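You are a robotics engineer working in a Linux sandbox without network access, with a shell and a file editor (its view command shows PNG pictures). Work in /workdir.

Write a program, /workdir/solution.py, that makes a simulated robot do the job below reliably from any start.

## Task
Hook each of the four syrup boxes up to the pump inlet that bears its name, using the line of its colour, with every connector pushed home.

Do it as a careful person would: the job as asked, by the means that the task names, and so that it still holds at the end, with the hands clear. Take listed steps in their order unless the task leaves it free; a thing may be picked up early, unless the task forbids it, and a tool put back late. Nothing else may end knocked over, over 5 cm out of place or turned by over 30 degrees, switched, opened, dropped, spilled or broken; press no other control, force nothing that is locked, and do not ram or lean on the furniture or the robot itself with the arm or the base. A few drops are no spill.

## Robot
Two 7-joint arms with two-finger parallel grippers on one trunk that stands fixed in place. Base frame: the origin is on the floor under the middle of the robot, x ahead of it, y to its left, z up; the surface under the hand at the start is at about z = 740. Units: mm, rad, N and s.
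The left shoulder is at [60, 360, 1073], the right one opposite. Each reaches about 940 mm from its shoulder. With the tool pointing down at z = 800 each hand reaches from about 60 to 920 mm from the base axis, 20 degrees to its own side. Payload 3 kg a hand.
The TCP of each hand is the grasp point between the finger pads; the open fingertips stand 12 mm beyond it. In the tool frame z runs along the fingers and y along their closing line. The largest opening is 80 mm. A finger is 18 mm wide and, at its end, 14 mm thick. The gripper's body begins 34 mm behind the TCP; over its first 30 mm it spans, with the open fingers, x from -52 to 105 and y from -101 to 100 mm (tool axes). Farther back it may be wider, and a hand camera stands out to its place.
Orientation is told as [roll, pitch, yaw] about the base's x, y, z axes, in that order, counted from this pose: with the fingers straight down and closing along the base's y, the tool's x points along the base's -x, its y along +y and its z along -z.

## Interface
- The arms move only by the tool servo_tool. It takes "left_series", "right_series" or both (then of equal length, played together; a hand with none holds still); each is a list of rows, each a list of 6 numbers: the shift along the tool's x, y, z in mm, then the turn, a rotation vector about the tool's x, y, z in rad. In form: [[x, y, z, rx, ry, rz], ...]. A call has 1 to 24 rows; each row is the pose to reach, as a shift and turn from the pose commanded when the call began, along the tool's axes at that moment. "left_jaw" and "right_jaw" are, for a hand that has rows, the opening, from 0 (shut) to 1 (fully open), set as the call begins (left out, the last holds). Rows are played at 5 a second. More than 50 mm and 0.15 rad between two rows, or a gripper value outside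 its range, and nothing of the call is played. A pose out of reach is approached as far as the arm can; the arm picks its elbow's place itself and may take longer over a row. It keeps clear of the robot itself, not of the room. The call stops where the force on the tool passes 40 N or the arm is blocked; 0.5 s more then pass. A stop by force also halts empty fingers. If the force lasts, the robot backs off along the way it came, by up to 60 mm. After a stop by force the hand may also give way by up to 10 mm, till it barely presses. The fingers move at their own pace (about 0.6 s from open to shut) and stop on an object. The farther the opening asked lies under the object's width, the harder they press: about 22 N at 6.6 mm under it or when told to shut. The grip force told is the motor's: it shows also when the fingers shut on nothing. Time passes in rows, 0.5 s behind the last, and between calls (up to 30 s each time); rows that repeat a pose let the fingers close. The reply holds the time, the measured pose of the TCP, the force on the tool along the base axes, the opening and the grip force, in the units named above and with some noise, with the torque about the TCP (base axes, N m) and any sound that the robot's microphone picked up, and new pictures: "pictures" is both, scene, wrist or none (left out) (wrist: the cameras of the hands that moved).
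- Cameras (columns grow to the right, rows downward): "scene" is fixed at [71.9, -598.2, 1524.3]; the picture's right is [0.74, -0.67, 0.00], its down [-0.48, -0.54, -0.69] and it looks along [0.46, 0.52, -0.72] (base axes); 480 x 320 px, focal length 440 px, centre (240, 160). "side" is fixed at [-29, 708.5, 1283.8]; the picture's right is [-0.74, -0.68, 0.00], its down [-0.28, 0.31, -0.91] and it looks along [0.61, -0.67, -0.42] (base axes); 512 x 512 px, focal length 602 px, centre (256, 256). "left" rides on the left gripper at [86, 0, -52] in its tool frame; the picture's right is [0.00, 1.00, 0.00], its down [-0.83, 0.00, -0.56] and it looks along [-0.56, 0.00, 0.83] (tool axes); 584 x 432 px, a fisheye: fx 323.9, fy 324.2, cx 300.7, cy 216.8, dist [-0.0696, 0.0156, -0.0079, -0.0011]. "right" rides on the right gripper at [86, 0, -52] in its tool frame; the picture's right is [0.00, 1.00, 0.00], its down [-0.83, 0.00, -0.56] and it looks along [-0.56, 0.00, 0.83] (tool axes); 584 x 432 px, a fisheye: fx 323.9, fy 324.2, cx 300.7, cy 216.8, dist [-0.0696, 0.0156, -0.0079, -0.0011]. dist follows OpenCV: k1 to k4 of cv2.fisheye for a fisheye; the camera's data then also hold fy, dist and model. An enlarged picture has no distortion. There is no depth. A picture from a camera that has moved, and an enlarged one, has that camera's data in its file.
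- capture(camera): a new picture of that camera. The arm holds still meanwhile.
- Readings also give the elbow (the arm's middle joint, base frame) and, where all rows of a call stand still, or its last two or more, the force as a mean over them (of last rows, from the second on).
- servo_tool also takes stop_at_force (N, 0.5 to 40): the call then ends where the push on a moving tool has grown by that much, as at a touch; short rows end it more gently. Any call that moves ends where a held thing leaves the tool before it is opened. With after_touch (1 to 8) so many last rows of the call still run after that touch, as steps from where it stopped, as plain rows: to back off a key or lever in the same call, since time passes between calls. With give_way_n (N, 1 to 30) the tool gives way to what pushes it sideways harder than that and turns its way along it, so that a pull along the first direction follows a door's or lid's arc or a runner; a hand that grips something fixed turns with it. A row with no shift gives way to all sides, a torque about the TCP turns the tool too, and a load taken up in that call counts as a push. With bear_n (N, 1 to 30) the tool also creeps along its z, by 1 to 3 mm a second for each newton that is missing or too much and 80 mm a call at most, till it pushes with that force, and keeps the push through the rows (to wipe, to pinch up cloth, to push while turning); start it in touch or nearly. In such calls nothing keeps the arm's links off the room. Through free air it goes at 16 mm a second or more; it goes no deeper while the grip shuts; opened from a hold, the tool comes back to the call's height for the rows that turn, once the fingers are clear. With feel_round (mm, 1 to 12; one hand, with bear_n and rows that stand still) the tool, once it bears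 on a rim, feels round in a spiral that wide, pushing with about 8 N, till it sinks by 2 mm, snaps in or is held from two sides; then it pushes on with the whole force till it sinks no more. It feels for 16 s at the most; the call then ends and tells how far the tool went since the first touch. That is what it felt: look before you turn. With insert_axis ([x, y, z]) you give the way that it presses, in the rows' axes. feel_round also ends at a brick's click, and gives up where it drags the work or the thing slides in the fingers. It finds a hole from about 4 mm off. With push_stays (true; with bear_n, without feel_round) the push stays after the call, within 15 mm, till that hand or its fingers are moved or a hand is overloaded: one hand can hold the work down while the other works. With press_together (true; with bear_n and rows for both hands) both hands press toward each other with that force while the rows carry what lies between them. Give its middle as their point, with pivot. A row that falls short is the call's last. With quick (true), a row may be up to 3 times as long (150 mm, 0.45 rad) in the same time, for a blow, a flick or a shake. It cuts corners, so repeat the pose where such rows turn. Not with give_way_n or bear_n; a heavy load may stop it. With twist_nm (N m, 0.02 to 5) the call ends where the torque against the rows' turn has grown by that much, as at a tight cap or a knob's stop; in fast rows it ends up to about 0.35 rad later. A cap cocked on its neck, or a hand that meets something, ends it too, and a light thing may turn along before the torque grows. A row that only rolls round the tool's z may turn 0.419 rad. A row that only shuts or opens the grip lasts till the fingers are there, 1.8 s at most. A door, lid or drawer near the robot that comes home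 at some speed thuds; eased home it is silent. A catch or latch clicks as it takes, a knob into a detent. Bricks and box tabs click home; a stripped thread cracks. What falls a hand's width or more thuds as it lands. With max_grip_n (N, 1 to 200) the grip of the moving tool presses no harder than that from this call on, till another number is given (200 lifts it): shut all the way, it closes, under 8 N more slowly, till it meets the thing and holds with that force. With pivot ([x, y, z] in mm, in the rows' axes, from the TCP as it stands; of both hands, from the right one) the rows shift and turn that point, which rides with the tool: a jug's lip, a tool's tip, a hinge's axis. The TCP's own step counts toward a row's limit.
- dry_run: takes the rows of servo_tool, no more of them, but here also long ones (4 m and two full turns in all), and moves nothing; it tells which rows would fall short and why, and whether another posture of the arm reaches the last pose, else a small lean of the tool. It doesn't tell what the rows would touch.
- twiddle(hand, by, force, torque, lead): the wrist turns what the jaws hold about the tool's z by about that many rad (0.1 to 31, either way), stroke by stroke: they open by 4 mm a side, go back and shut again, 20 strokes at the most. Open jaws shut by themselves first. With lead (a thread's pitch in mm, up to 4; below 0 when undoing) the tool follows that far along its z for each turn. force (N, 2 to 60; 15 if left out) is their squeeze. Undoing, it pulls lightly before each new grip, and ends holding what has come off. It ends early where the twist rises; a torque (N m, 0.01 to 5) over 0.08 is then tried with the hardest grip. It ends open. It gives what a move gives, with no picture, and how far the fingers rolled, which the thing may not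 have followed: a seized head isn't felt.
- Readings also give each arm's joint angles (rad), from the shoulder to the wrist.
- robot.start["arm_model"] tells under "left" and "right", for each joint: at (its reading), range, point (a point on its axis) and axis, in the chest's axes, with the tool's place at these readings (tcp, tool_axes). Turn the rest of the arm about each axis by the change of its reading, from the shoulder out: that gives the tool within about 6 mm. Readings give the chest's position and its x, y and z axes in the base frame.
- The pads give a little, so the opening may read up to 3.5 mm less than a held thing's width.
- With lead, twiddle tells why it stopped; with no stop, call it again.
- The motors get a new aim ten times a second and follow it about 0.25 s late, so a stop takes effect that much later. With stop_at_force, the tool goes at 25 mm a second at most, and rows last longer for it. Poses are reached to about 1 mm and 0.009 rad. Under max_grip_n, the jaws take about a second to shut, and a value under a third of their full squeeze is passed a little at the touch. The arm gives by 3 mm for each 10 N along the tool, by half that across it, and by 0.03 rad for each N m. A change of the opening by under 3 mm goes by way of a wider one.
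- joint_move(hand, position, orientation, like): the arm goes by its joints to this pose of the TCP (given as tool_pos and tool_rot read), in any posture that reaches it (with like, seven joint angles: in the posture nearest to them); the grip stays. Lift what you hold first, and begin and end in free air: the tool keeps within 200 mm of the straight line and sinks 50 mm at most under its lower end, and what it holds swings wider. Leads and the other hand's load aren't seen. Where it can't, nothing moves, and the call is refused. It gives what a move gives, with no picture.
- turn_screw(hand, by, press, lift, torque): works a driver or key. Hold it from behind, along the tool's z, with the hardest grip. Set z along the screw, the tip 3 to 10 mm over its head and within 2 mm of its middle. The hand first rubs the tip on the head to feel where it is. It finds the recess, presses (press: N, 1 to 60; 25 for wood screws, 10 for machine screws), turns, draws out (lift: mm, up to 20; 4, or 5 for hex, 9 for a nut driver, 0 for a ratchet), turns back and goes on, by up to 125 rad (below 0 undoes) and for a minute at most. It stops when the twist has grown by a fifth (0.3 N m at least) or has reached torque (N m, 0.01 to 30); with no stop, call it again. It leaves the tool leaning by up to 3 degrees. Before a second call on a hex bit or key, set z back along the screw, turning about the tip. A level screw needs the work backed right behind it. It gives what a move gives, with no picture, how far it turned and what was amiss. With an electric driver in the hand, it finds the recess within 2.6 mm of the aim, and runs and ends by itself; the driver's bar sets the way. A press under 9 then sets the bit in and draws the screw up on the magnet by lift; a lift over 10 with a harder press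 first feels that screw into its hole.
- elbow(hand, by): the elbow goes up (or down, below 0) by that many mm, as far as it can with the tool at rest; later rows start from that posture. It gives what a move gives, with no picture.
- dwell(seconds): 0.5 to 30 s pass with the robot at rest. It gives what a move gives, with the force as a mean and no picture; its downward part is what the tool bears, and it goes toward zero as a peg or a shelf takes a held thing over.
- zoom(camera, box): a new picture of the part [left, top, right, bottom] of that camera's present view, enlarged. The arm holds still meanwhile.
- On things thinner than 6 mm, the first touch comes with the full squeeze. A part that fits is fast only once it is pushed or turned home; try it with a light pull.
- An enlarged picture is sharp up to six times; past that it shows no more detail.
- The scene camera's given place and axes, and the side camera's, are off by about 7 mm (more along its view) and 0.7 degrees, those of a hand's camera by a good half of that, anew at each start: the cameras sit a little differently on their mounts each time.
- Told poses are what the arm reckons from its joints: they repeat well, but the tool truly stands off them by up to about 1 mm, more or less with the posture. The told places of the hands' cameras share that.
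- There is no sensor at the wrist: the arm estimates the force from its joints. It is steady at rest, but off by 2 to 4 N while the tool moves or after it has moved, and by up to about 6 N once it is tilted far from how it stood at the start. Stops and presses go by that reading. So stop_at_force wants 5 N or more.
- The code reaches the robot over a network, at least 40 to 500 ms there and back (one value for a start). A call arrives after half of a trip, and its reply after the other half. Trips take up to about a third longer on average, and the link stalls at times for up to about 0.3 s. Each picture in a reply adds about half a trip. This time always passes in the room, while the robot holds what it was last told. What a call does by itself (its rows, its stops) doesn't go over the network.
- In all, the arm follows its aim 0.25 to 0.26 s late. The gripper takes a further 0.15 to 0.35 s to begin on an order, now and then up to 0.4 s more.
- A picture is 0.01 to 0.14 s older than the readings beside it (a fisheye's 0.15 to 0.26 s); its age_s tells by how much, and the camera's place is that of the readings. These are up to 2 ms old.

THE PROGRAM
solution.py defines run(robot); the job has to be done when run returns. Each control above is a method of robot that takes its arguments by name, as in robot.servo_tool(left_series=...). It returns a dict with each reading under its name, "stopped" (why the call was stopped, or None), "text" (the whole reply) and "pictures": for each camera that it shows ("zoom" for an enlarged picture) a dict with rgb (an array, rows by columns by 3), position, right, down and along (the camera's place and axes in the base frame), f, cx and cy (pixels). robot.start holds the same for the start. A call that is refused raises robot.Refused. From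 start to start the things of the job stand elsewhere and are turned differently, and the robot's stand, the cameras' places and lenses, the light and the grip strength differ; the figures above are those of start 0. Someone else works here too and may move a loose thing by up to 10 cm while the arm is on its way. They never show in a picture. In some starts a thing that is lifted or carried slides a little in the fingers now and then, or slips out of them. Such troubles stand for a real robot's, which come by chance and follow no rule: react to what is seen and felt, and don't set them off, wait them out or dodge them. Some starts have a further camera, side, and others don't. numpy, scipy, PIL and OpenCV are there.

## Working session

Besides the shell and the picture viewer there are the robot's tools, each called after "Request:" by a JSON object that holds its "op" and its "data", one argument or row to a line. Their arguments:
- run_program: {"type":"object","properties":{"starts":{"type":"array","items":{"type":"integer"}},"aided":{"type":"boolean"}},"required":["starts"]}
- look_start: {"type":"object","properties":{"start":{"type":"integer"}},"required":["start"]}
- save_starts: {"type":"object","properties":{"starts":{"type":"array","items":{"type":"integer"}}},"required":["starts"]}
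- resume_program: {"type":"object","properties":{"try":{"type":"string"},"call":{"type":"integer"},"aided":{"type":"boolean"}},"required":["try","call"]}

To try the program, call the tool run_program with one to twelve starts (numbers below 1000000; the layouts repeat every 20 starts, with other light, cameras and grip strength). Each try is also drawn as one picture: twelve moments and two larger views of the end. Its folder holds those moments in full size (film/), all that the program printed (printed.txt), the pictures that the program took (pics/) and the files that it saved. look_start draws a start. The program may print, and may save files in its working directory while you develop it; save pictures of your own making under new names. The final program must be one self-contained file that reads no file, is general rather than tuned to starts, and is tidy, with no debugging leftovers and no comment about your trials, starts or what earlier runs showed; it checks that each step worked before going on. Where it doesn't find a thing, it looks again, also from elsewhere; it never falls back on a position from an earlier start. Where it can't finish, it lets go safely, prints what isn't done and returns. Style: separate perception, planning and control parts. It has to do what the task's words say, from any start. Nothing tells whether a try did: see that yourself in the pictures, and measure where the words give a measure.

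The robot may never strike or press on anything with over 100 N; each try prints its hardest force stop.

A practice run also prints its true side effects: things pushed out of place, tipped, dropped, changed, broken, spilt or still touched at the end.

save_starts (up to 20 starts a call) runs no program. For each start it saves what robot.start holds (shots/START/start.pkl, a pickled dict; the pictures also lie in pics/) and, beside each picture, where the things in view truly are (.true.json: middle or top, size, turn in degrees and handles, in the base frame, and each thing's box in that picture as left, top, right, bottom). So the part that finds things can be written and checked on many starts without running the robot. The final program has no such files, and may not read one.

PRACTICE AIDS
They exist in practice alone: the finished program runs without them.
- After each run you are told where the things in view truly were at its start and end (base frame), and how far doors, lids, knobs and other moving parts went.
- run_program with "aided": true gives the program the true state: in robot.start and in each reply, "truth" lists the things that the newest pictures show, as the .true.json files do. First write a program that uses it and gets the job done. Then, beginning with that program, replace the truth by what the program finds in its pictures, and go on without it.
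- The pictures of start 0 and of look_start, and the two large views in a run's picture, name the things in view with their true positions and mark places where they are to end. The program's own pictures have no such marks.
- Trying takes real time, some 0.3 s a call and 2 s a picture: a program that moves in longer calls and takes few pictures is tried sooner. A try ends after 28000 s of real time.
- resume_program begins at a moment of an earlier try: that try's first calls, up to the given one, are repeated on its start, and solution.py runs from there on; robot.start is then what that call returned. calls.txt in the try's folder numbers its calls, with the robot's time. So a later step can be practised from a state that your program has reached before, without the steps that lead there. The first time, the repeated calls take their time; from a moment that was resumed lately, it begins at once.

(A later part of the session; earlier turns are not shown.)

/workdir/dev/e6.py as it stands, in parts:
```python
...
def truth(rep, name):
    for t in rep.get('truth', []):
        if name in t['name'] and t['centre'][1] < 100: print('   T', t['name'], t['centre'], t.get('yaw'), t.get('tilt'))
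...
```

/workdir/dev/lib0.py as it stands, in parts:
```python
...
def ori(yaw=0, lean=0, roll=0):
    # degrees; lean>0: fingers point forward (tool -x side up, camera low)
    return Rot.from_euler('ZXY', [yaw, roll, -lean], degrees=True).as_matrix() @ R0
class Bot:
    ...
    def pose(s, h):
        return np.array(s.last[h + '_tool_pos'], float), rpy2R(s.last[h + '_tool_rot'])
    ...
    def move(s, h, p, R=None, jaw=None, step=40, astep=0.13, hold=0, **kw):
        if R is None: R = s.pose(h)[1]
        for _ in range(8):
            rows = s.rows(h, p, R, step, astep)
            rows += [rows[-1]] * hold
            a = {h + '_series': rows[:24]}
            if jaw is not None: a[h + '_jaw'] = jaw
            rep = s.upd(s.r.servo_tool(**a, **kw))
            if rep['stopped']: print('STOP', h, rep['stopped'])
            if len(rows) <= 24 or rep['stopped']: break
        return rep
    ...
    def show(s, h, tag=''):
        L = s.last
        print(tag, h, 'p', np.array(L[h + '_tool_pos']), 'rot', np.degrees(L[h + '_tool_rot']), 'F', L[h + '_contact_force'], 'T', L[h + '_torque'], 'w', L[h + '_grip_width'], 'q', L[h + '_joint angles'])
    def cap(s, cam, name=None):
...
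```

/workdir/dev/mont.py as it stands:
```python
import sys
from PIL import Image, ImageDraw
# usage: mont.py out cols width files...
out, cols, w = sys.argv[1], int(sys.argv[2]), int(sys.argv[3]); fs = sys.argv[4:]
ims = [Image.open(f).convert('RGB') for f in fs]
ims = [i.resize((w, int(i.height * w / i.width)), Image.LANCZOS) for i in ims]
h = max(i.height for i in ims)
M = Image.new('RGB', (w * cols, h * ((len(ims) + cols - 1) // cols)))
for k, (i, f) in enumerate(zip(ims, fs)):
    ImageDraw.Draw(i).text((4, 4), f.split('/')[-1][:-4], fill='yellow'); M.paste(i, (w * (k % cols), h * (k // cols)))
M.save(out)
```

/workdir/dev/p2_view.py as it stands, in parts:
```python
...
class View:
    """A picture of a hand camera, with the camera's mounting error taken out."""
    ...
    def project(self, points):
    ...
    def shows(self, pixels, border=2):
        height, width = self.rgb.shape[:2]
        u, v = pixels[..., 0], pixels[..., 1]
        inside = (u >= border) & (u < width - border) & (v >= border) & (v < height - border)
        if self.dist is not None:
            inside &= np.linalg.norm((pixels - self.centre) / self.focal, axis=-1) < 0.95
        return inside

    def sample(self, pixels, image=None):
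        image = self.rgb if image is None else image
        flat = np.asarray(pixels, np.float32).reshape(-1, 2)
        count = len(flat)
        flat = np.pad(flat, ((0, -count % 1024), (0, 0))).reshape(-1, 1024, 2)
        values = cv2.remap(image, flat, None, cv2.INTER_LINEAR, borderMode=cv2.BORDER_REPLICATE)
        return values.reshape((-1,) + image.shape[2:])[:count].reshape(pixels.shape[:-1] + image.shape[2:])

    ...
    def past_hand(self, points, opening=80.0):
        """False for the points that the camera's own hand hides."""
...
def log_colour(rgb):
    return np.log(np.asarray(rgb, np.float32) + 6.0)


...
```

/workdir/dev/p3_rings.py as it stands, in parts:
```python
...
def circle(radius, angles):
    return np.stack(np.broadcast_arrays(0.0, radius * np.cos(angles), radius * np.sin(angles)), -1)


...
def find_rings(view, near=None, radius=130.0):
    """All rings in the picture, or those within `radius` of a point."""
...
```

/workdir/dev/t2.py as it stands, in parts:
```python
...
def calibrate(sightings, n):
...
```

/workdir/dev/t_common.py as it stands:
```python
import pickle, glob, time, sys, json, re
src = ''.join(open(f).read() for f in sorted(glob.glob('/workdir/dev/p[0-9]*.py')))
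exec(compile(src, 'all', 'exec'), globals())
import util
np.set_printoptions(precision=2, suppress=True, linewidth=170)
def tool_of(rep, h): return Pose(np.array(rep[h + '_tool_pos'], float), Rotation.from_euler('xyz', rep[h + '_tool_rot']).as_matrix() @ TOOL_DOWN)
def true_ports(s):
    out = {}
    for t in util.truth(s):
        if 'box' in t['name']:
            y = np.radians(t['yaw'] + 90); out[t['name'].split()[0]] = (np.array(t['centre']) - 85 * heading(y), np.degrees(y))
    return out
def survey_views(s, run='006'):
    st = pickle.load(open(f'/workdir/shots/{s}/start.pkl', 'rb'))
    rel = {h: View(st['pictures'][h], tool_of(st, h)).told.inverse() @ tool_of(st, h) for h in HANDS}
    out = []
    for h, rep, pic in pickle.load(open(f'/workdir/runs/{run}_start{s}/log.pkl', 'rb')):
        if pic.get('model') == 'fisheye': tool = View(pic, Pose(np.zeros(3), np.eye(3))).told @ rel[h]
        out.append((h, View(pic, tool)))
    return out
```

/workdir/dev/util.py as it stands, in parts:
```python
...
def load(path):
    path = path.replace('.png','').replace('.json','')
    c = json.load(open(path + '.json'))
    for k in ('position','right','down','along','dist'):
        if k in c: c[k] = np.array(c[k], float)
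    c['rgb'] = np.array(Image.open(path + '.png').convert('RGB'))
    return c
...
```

Request:
{"op": "run_program", "data": {
  "starts": [0],
  "aided": true
}}

```text
start 0: the program ran to its end; ended at 70 s after 60 calls; force stops 0; side effects: none; picture: runs/007_start0/film.png
truly, at the start (base frame, mm): orange syrup line middle [431.0, -97.0, 744.0]; orange connector middle [382.0, 194.0, 751.0], turned 10.0 degrees; orange connector middle [481.0, -388.0, 751.0], turned -171.0 degrees; red syrup line middle [490.0, 58.0, 747.0]; red connector middle [462.0, 351.0, 751.0], turned 1.0 degrees; red connector middle [542.0, -232.0, 755.0], turned -169.0 degrees; brown syrup line middle [515.0, -73.0, 744.0]; brown connector middle [493.0, 222.0, 751.0], turned 4.0 degrees; brown connector middle [532.0, -367.0, 751.0], turned -176.0 degrees; green syrup line middle [589.0, 108.0, 744.0]; green connector middle [603.0, 402.0, 751.0], turned -3.0 degrees; green connector middle [570.0, -187.0, 751.0], turned 177.0 degrees; lime syrup box middle [725.0, 188.0, 835.0], turned -80.0 degrees; cola syrup box middle [763.0, 360.0, 835.0], turned -88.0 degrees; orange syrup box middle [723.0, -213.0, 835.0], turned -91.0 degrees; tea syrup box middle [756.0, -361.0, 835.0], turned -88.0 degrees
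truly, at the end (base frame, mm): orange syrup line middle [428.0, -53.0, 749.0]; orange connector middle [379.0, 220.0, 751.0], turned 10.0 degrees; orange connector middle [611.0, -211.0, 783.0], turned -93.0 degrees; red syrup line middle [490.0, 58.0, 747.0]; red connector middle [462.0, 351.0, 751.0], turned 1.0 degrees; red connector middle [542.0, -232.0, 755.0], turned -169.0 degrees; brown syrup line middle [515.0, -73.0, 744.0]; brown connector middle [493.0, 222.0, 751.0], turned 4.0 degrees; brown connector middle [532.0, -367.0, 751.0], turned -176.0 degrees; green syrup line middle [589.0, 108.0, 744.0]; green connector middle [603.0, 402.0, 751.0], turned -3.0 degrees; green connector middle [570.0, -187.0, 751.0], turned 177.0 degrees; orange syrup box middle [723.0, -213.0, 835.0], turned -91.0 degrees; lime syrup box middle [725.0, 188.0, 835.0], turned -80.0 degrees; tea syrup box middle [756.0, -361.0, 835.0], turned -88.0 degrees; cola syrup box middle [763.0, 360.0, 835.0], turned -88.0 degrees
 [-0.6, 0.7, -1.4] w 79.9 q [-0.161, -0.272, 0.958, 2.463, 0.023, 0.838, 1.552]
 right p [ 410.9 -229.7 1111.4] rot [0.   4.7  0.23] F [-0.6, 1.8, -1.3] w 79.9 q [0.051, -0.538, 0.253, 2.461, 0.155, 1.286, 0.211]
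 right p [ 475.8 -356.2  756.4] rot [ -0.46 -30.88 -80.5 ] F [-0.1, 1.5, 0.5] w 32.0 q [-1.778, -0.883, 2.248, 2.559, 0.691, 0.262, 1.316]
 right p [ 475.8 -356.2  756.5] rot [  0.   -30.6  -80.73] F [0.0, 1.3, 0.3] w 9.4 q [-1.785, -0.874, 2.255, 2.562, 0.696, 0.25, 1.311]
 right p [ 475.7 -355.8  806.7] rot [  0.   -31.   -81.02] F [0.3, 2.6, -1.6] w 9.0 q [-1.607, -0.827, 2.047, 2.616, 0.634, 0.363, 1.319]
 right p [ 537.4 -210.   825.1] rot [ -0.17 -31.28  -0.8 ] F [1.6, 1.1, -2.1] w 9.0 q [-2.129, -0.485, 2.503, 2.635, -0.049, -0.38, 0.567]
 right p [ 568.7 -210.7  794.7] rot [ -0.29 -30.6   -0.8 ] F [0.9, 1.0, -1.8] w 9.0 q [-2.278, -0.6, 2.604, 2.506, -0.122, -0.38, 0.62]
   T orange connector [601.0, -211.0, 789.0] -91.0 90
g0 right p [ 576.5 -210.3  796.1] rot [  0.11 -31.    -0.97] F [1.5, 1.6, -2.6] w 9.0 q [-2.299, -0.604, 2.613, 2.485, -0.134, -0.377, 0.623]
g-3 right p [ 580.  -210.2  795.7] rot [  0.11 -30.88  -0.97] F [-0.2, 2.2, -2.9] w 9.0 q [-2.309, -0.607, 2.62, 2.475, -0.141, -0.372, 0.625]
g-6 right p [ 581.7 -209.9  795.2] rot [ -0.29 -31.17  -1.2 ] F [-2.6, 2.0, -2.9] w 9.0 q [-2.292, -0.616, 2.608, 2.47, -0.127, -0.368, 0.627]
g-9 right p [ 585.4 -210.   795.6] rot [  0.11 -30.71  -1.26] F [-5.9, 1.8, -2.3] w 9.0 q [-2.32, -0.611, 2.625, 2.456, -0.147, -0.354, 0.63]
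g-11 right p [ 586.2 -210.4  795.1] rot [  0.   -30.88  -0.92] F [-8.9, 1.4, -3.1] w 9.0 q [-2.323, -0.614, 2.625, 2.454, -0.15, -0.36, 0.627]
g-13 right p [ 590.4 -210.7  795.3] rot [  0.   -30.88  -0.8 ] F [-8.2, 2.6, -3.6] w 9.0 q [-2.337, -0.616, 2.63, 2.442, -0.161, -0.354, 0.627]
SNAP snap
g-12 right p [ 590.4 -210.7  795.4] rot [  0.   -31.    -0.92] F [-4.3, 2.1, -3.9] w 9.0 q [-2.334, -0.618, 2.628, 2.442, -0.157, -0.356, 0.628]
g-10 right p [ 590.4 -210.6  795.6] rot [  0.11 -31.28  -1.15] F [4.7, 2.1, -4.0] w 9.4 q [-2.327, -0.62, 2.625, 2.445, -0.152, -0.363, 0.63]
g-8 right p [ 588.3 -210.6  796.8] rot [  0.29 -31.68  -1.2 ] F [11.4, 2.3, -3.2] w 9.4 q [-2.318, -0.62, 2.618, 2.454, -0.145, -0.377, 0.63]
g-6 right p [ 578.6 -210.6  794.5] rot [ -0.11 -30.88  -0.92] F [0.6, 0.6, -3.2] w 9.0 q [-2.3, -0.611, 2.611, 2.477, -0.141, -0.372, 0.628]
   T orange connector [611.0, -211.0, 783.0] -93.0 103
   T orange syrup box [723.0, -213.0, 835.0] -91.0 0
```

```bash
cd /workdir; d=$(ls -d runs/*/ | tail -1); cat $d/printed.txt | cut -c1-170 | head -8; python3 dev/mont.py view/m.png 3 440 $d/pics/*zoom*.png; cd dev; python3 -c "
from t_common import *
for i,(h,v) in enumerate(survey_views(0,'007')):
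    R=[r for r in find_rings(v,[640,-211],40)]
    print(i//3,v.told.p,v.picture['age_s'],[r.pose.p[:2] for r in R])
"
```

```text
 right p [ 411.2 -229.8 1110.6] rot [-0.11  4.98  0.11] F [0.1, 0.5, -0.2] w 79.9 q [0.25, -0.517, 0.08, 2.461, 0.068, 1.279, 0.295]
 right p [ 396.5 -332.3  997.4] rot [  0.11 -12.09  45.03] F [0.4, 0.7, -1.3] w 79.9 q [0.304, -0.681, -0.316, 2.93, -0.082, 0.714, -0.688]
 right p [ 379.4 -150.4  963.4] rot [ -0.11 -22.12  -0.17] F [0.4, 1.0, -1.2] w 79.9 q [0.148, -0.492, 0.564, 2.944, 0.03, 0.321, 0.674]
 right p [397.8 -47.2 997. ] rot [  0.   -11.69 -45.09] F [-0.6, 0.7, -1.4] w 79.9 q [-0.161, -0.272, 0.958, 2.463, 0.023, 0.838, 1.552]
 right p [ 410.9 -229.7 1111.4] rot [0.   4.7  0.23] F [-0.6, 1.8, -1.3] w 79.9 q [0.051, -0.538, 0.253, 2.461, 0.155, 1.286, 0.211]
 right p [ 475.8 -356.2  756.4] rot [ -0.46 -30.88 -80.5 ] F [-0.1, 1.5, 0.5] w 32.0 q [-1.778, -0.883, 2.248, 2.559, 0.691, 0.262, 1.316]
 right p [ 475.8 -356.2  756.5] rot [  0.   -30.6  -80.73] F [0.0, 1.3, 0.3] w 9.4 q [-1.785, -0.874, 2.255, 2.562, 0.696, 0.25, 1.311]
 right p [ 475.7 -355.8  806.7] rot [  0.   -31.   -81.02] F [0.3, 2.6, -1.6] w 9.0 q [-1.607, -0.827, 2.047, 2.616, 0.634, 0.363, 1.319]
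0 [ 329.  -230.2 1170.2] 0.244 [array([ 635.73, -211.4 ])]
0 [ 329.8 -229.6 1170.1] 0.224 [array([ 639.58, -210.74])]
0 [ 329.8 -229.6 1170.1] 0.246 [array([ 639.75, -210.71])]
1 [ 329.9 -399.4 1029.3] 0.251 [array([ 637.71, -208.02])]
1 [ 329.8 -399.6 1030.3] 0.252 [array([ 638.6 , -210.05])]
1 [ 329.8 -399.6 1030.3] 0.24 [array([ 638.56, -210.05])]
2 [ 280.3 -149.3  978.9] 0.252 [array([ 643.32, -209.04])]
2 [ 280.3 -149.7  978.8] 0.252 [array([ 640.24, -209.61])]
2 [ 280.3 -149.7  978.8] 0.227 [array([ 640.07, -209.57])]
3 [ 331.7   20.6 1030.6] 0.236 [array([ 637.01, -209.41])]
3 [ 331.2   20.4 1030.3] 0.223 [array([ 640.49, -211.44])]
3 [ 331.2   20.4 1030.3] 0.255 [array([ 640.47, -211.4 ])]
4 [ 329.3 -230.5 1170.5] 0.24 [array([ 638.61, -211.96])]
4 [ 329.4 -229.8 1170.4] 0.241 [array([ 639.75, -210.65])]
4 [ 329.4 -229.8 1170.5] 0.246 [array([ 639.89, -210.78])]
```

View /workdir/view/m.png

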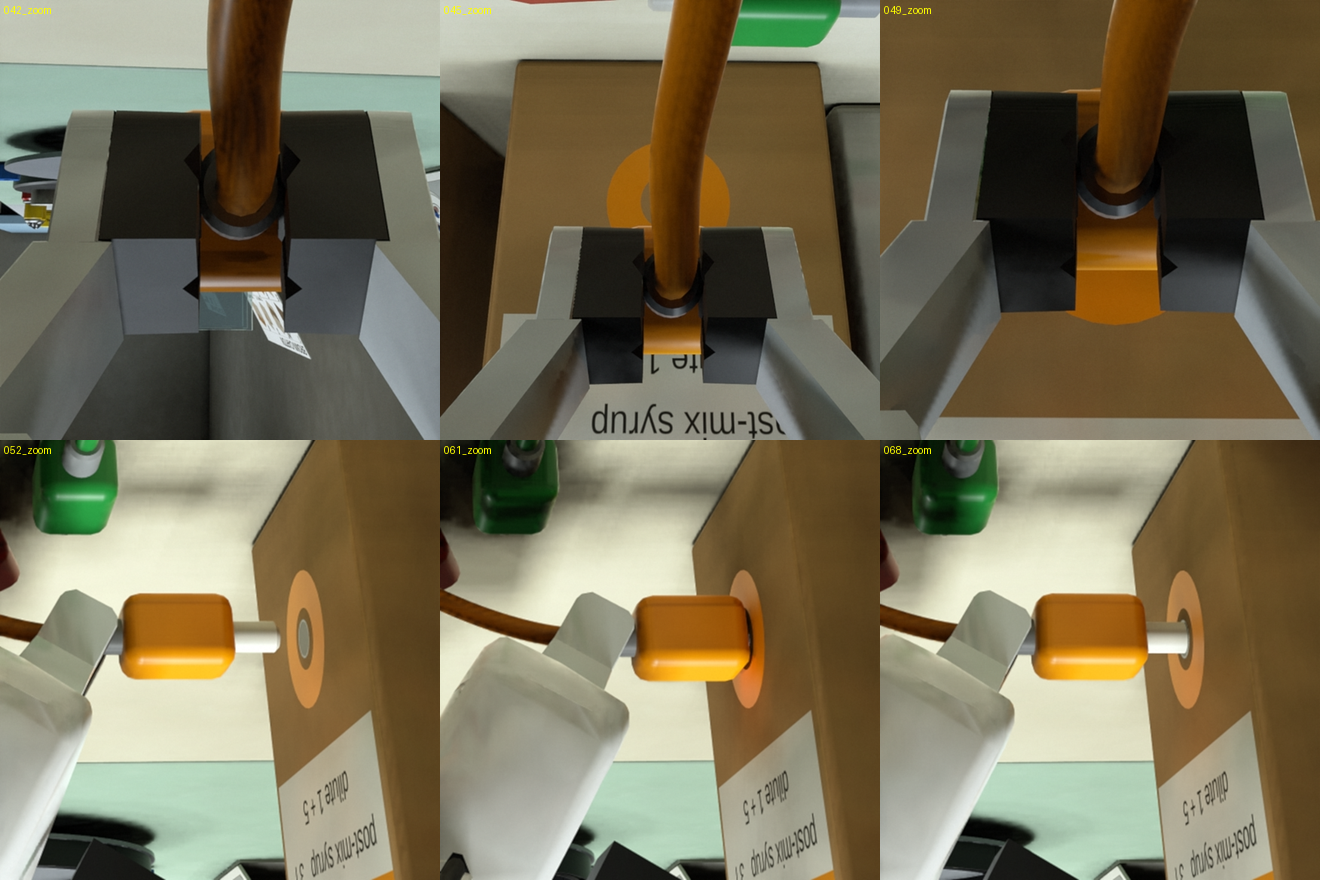

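```bash
cd /workdir/dev
python3 - <<'EOF'
exec(open('t2.py').read().split("for s in (0,4")[0])
V = survey_views(0,'007')
for off in (1,2):
  for use in ([0,1,2,3],[0,1,3],[0,1,2],[0,2,3]):
    S=[]; C=[]
    for h, v in [V[3*i+off] for i in use]:
        for r in find_rings(v):
            if r.rgb.max() < 1.3*r.rgb.min()+5: continue
            k = next((k for k, c in enumerate(C) if np.linalg.norm(c - r.pose.p) < 25), None)
            if k is None: C.append(r.pose.p); k = len(C) - 1
            S.append((v, k, r.pose.p))
    m, P, rms, sd = calibrate(S, len(C))
    print(use, len(S), m[:3], np.degrees(m[3:]), 'rms %.2f' % rms, 'sd', sd[:3], np.degrees(sd[3:]))
    if len(use)==4: print('   ', ' | '.join('%.1f %.1f %.1f' % tuple(p) for p in sorted(P, key=lambda p: -p[1])))
EOF
cat > e7.py <<'EOF'
def run(robot):
    b = Bot(robot); h = 'right'
    b.move(h, [520, -90, 900], ori(0, 20), jaw=0.12)
    for lean, y, roll in [(20, -70, 0), (20, -90, 0), (20, -120, 0), (30, -70, 0), (30, -120, 0), (10, -90, 0), (20, -90, -25), (20, -107, -30)]:
        R = ori(0, lean, roll)
        b.move(h, [600, y, 805], R); b.move(h, [618, y, 805], R, hold=2, step=10)
        r = b.move(h, [655, y, 805], R, step=2, stop_at_force=5); b.show(h, 'front %d %d %d' % (lean, y, roll))
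        b.move(h, [600, y, 805], R)
    for lean, x, roll in [(20, 645, 0), (20, 655, 0), (20, 655, -25)]:
        R = ori(0, lean, roll)
        b.move(h, [600, -40, 805], R); b.move(h, [x, -40, 805], R, hold=2, step=10)
        r = b.move(h, [x, -100, 805], R, step=3, stop_at_force=5); b.show(h, 'side %d %d %d' % (lean, x, roll))
        b.move(h, [x, -40, 805], R)
    b.move(h, [560, -40, 900], ori(0, 20)); b.move(h, [600, 20, 860], ori(-45, 45)); 
    for lean in (42, 55):
        R = ori(-60, lean); b.move(h, [640, -30, 830], R); b.move(h, [640, -30, 790 + (lean - 42) * 1.5], R, hold=2)
        b.move(h, [640, -30, 750], R, step=2, stop_at_force=5); b.show(h, 'cam %d' % lean); b.move(h, [640, -30, 830], R)
EOF
sed -i 's/b.move(h, \[600, 20, 860\], ori(-45, 45)); /b.move(h, [300, -20, 900], ori(30, 30))/; s/ori(-60, lean)/ori(60, lean)/; s/\[640, -30/[335, 60/g' e7.py
cat lib0.py e7.py | sed "s/, 'T', L\[h + '_torque'\]//; s/, 'q', L\[h + '_joint angles'\]//; s/print('STOP', h, rep\['stopped'\])/print('STOP', end=' ')/" > ../solution.py
```

```text
[0, 1, 2, 3] 26 [ 1.7  -3.86 -2.1 ] [-0.17  0.06 -0.35] rms 0.09 sd [0.8  1.45 1.04] [0.14 0.06 0.09]
    679.0 363.5 789.9 | 642.2 175.5 790.0 | 686.2 75.0 789.9 | 686.1 14.5 790.0 | 686.3 -46.0 790.0 | 686.4 -106.4 790.1 | 639.4 -211.3 790.1 | 672.7 -364.5 790.3
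[0, 1, 3] 18 [ 1.26 -2.96 -1.53] [-0.2   0.07 -0.03] rms 0.06 sd [1.21 2.   1.53] [0.19 0.07 0.3 ]
[0, 1, 2] 20 [ 2.4  -2.96 -2.56] [-0.14  0.03 -0.32] rms 0.08 sd [1.02 1.89 1.37] [0.16 0.08 0.1 ]
[0, 2, 3] 19 [ 2.02 -3.66 -2.52] [-0.14  0.07 -0.31] rms 0.08 sd [1.19 1.97 1.47] [0.19 0.14 0.11]
[0, 1, 2, 3] 26 [ 1.52 -3.95 -2.07] [-0.18  0.08 -0.36] rms 0.09 sd [0.8  1.45 1.04] [0.14 0.06 0.09]
    678.9 363.2 789.8 | 642.2 175.3 789.9 | 686.1 74.8 789.9 | 686.1 14.3 790.0 | 686.3 -46.1 790.0 | 686.3 -106.4 790.1 | 639.4 -211.3 790.1 | 672.6 -364.5 790.4
[0, 1, 3] 18 [ 1.21 -2.63 -1.67] [-0.16  0.09 -0.01] rms 0.06 sd [1.21 1.97 1.54] [0.19 0.07 0.3 ]
[0, 1, 2] 20 [ 2.18 -3.15 -2.51] [-0.15  0.04 -0.32] rms 0.07 sd [1.02 1.9  1.38] [0.16 0.08 0.1 ]
[0, 2, 3] 19 [ 1.84 -3.8  -2.51] [-0.14  0.09 -0.31] rms 0.08 sd [1.2  1.98 1.47] [0.2  0.14 0.12]
```

Request:
{"op": "run_program", "data": {
  "starts": [0]
}}

```text
start 0: the program ran to its end; ended at 97 s after 58 calls; force stops 0; side effects: none; picture: runs/008_start0/film.png
truly, at the start (base frame, mm): orange syrup line middle [431.0, -97.0, 744.0]; orange connector middle [382.0, 194.0, 751.0], turned 10.0 degrees; orange connector middle [481.0, -388.0, 751.0], turned -171.0 degrees; red syrup line middle [490.0, 58.0, 747.0]; red connector middle [462.0, 351.0, 751.0], turned 1.0 degrees; red connector middle [542.0, -232.0, 755.0], turned -169.0 degrees; brown syrup line middle [515.0, -73.0, 744.0]; brown connector middle [493.0, 222.0, 751.0], turned 4.0 degrees; brown connector middle [532.0, -367.0, 751.0], turned -176.0 degrees; green syrup line middle [589.0, 108.0, 744.0]; green connector middle [603.0, 402.0, 751.0], turned -3.0 degrees; green connector middle [570.0, -187.0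, 751.0], turned 177.0 degrees; lime syrup box middle [725.0, 188.0, 835.0], turned -80.0 degrees; cola syrup box middle [763.0, 360.0, 835.0], turned -88.0 degrees; orange syrup box middle [723.0, -213.0, 835.0], turned -91.0 degrees; tea syrup box middle [756.0, -361.0, 835.0], turned -88.0 degrees
truly, at the end (base frame, mm): orange syrup line middle [431.0, -97.0, 744.0]; orange connector middle [382.0, 194.0, 751.0], turned 10.0 degrees; orange connector middle [481.0, -388.0, 751.0], turned -171.0 degrees; red syrup line middle [490.0, 58.0, 747.0]; red connector middle [462.0, 351.0, 751.0], turned 1.0 degrees; red connector middle [542.0, -232.0, 755.0], turned -169.0 degrees; brown syrup line middle [515.0, -73.0, 744.0]; brown connector middle [493.0, 222.0, 751.0], turned 4.0 degrees; brown connector middle [532.0, -367.0, 751.0], turned -176.0 degrees; green syrup line middle [589.0, 108.0, 744.0]; green connector middle [603.0, 402.0, 751.0], turned -3.0 degrees; green connector middle [570.0, -187.0, 751.0], turned 177.0 degrees; lime syrup box middle [725.0, 188.0, 835.0], turned -80.0 degrees; cola syrup box middle [763.0, 360.0, 835.0], turned -88.0 degrees
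STOP front 20 -70 0 right p [636.9 -70.3 804.9] rot [  0.   -20.23  -0.57] F [-1.6, -0.1, -2.0] w 10.1
STOP front 20 -90 0 right p [636.7 -89.6 804.5] rot [ -0.11 -20.28  -0.29] F [0.1, 1.0, -0.9] w 10.1
STOP front 20 -120 0 right p [ 635.6 -120.3  804.9] rot [ -0.11 -20.    -0.52] F [-1.0, 1.3, -2.2] w 10.1
STOP front 30 -70 0 right p [643.4 -68.7 805.5] rot [ -0.17 -30.19  -0.29] F [-1.3, 3.0, -2.4] w 10.1
STOP front 30 -120 0 right p [ 642.4 -119.4  804.7] rot [ -0.17 -30.19  -0.11] F [-1.0, -0.4, -0.9] w 10.1
STOP front 10 -90 0 right p [628.5 -89.9 805.1] rot [  0.17 -10.49  -0.52] F [-1.3, 0.5, -2.2] w 10.1
STOP front 20 -90 -25 right p [636.9 -89.3 805.1] rot [-26.53 -18.22   8.82] F [0.2, 2.4, -0.9] w 10.1
STOP front 20 -107 -30 right p [ 636.4 -107.1  805.1] rot [-31.8  -17.42  10.2 ] F [-1.6, 2.1, -0.5] w 10.1
STOP side 20 645 0 right p [643.8 -56.1 804.6] rot [ -0.11 -20.     0.4 ] F [1.5, 0.7, -2.0] w 10.1
STOP side 20 655 0 right p [655.1 -55.8 805.7] rot [ -0.11 -19.88  -0.11] F [0.5, 0.6, -2.5] w 10.1
STOP side 20 655 -25 right p [652.3 -40.4 803.9] rot [-26.41 -18.51   9.17] F [-5.7, 1.2, 0.0] w 10.1
STOP cam 42 right p [334.9  60.2 755. ] rot [ -0.23 -42.4   60.1 ] F [0.4, 0.3, -1.8] w 10.1
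cam 55 right p [339.8  61.1 789.8] rot [  1.2  -52.2   59.87] F [1.6, -0.8, -3.1] w 10.1
```

```bash
cd /workdir/dev
cat > t4.py <<'EOF'
from t_common import *
rows={c:[] for c in COLOURS}; rings={}; card=[]; pump=[]
for s in range(20):
    st = pickle.load(open(f'/workdir/shots/{s}/start.pkl', 'rb')); T=util.truth(s); tp=true_ports(s)
    for h in HANDS:
        v = View(st['pictures'][h], tool_of(st, h))
        x0=tp['lime'][0][0]
        g=np.stack(np.broadcast_arrays(np.arange(x0-260,x0-60,10)[:,None],np.arange(-400,400,10)[None],740.),-1).reshape(-1,3)
        px=v.project(g); ok=v.shows(px)
        if ok.sum()<50: continue
        tab=np.median(v.sample(px[ok]),0)
        if h=='right': print(s,tab,end='; ')
        for t in T:
            if 'conn' in t['name']:
                p=np.array(t['centre'])+[0,0,5]; px=v.project(p)
                if v.shows(px,10) and v.past_hand(p):
                    q=v.sample(px+np.mgrid[-3:4,-3:4].reshape(2,-1).T); q=np.median(q,0)
                    rows[t['name'].split()[0]].append(log_colour(q)-log_colour(tab))
        for r in find_rings(v):
            n=[k for k in tp if np.linalg.norm(tp[k][0][:2]-r.pose.p[:2])<25]
            if n: rings.setdefault(n[0],[]).append(log_colour(r.rgb)-log_colour(tab)); card.append(log_colour(r.backing)-log_colour(tab))
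            else: pump.append(np.r_[log_colour(r.rgb)-log_colour(tab),log_colour(r.backing)-log_colour(tab)])
def f(a): a=np.array(a); return np.c_[a[:,0]-a[:,1],a[:,1]-a[:,2],a.max(1)]
print()
for k,a in list(rows.items())+list(rings.items())+[('card',card),('pumpback',np.array(pump)[:,3:])]:
    F=f(a); print(k,len(F),'r-g',np.percentile(F[:,0],[0,10,50,90,100]),'g-b',np.percentile(F[:,1],[0,10,50,90,100]),'max',np.percentile(F[:,2],[0,10,50,90,100]))
im=np.full((500,700,3),255,np.uint8)
col={'green':(0,160,0),'lime':(0,160,0),'brown':(90,50,20),'tea':(90,50,20),'red':(255,0,0),'cola':(255,0,0),'orange':(255,150,0)}
def pt(q): return (int(250+q[0]*200),int(400-q[1]*180))
for k,a in rows.items():
    for q in f(a): cv2.circle(im,pt(q),3,col[k],-1)
for k,a in rings.items():
    for q in f(a): cv2.circle(im,pt(q),4,col[k],1)
for q in f(card): cv2.drawMarker(im,pt(q),(0,0,255),cv2.MARKER_CROSS,5)
for q in f(np.array(pump)[:,:3]): cv2.drawMarker(im,pt(q),(0,0,0),cv2.MARKER_TILTED_CROSS,5)
cv2.line(im,pt((-2,0)),pt((3,0)),(0,0,0)); cv2.line(im,pt((0,-2)),pt((0,3)),(0,0,0))
for i in (-1,1,2): cv2.line(im,pt((i,-2)),pt((i,3)),(200,200,200)); cv2.line(im,pt((-2,i)),pt((3,i)),(200,200,200))
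cv2.imwrite('../view/m.png',im[...,::-1])
EOF
python3 t4.py
```

```text
0 [172.8  173.62 158.18]; 1 [201.04 182.44 152.01]; 2 [215.14 203.5  166.34]; 3 [189.02 179.12 148.79]; 4 [157.38 144.95 119.75]; 5 [167.06 157.1  130.18]; 6 [151.35 142.34 119.03]; 7 [170.5  167.12 148.07]; 8 [165.13 151.82 124.97]; 9 [171.4  156.35 126.96]; 10 [244.75 234.03 196.92]; 11 [168.03 160.93 141.13]; 12 [152.1  140.11 110.48]; 14 [158.84 156.88 137.75]; 15 [187.94 178.43 157.2 ]; 16 [159.72 151.88 132.28]; 17 [196.65 192.62 157.78]; 18 [166.56 155.3  127.28]; 19 [170.36 160.12 135.58]; 
green 44 r-g [-1.21 -0.96 -0.72 -0.51 -0.21] g-b [0.16 0.29 0.45 0.61 0.76] max [-0.83 -0.59 -0.29 -0.15 -0.06]
brown 40 r-g [0.07 0.13 0.22 0.48 0.54] g-b [-0.05 -0.01  0.09  0.46  0.69] max [-1.06 -0.93 -0.61 -0.39 -0.23]
red 17 r-g [0.41 0.51 0.87 1.15 1.26] g-b [-0.1  -0.1  -0.06  0.06  0.14] max [-0.32 -0.29 -0.09  0.01  0.09]
orange 12 r-g [0.23 0.26 0.3  0.38 0.41] g-b [0.33 0.35 0.56 1.48 1.63] max [-0.    0.04  0.14  0.24  0.3 ]
tea 11 r-g [0.24 0.25 0.3  0.33 0.38] g-b [0.32 0.33 0.38 0.4  0.43] max [-1.02 -0.94 -0.89 -0.79 -0.68]
lime 6 r-g [-0.62 -0.61 -0.55 -0.52 -0.49] g-b [0.59 0.59 0.64 0.7  0.73] max [-0.89 -0.84 -0.78 -0.73 -0.71]
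cola 9 r-g [0.79 0.88 1.06 1.13 1.17] g-b [0.17 0.21 0.31 0.49 0.62] max [-0.86 -0.83 -0.64 -0.53 -0.47]
orange 14 r-g [0.32 0.33 0.42 0.44 0.44] g-b [0.5  0.66 0.98 1.15 1.21] max [-0.24 -0.19 -0.12 -0.07  0.01]
card 40 r-g [0.22 0.24 0.25 0.28 0.33] g-b [0.37 0.45 0.51 0.59 0.63] max [-0.83 -0.69 -0.49 -0.38 -0.31]
pumpback 81 r-g [-0.06 -0.03 -0.    0.02  0.05] g-b [-0.02 -0.01  0.01  0.03  0.05] max [-0.48 -0.31 -0.22 -0.15 -0.08]
```

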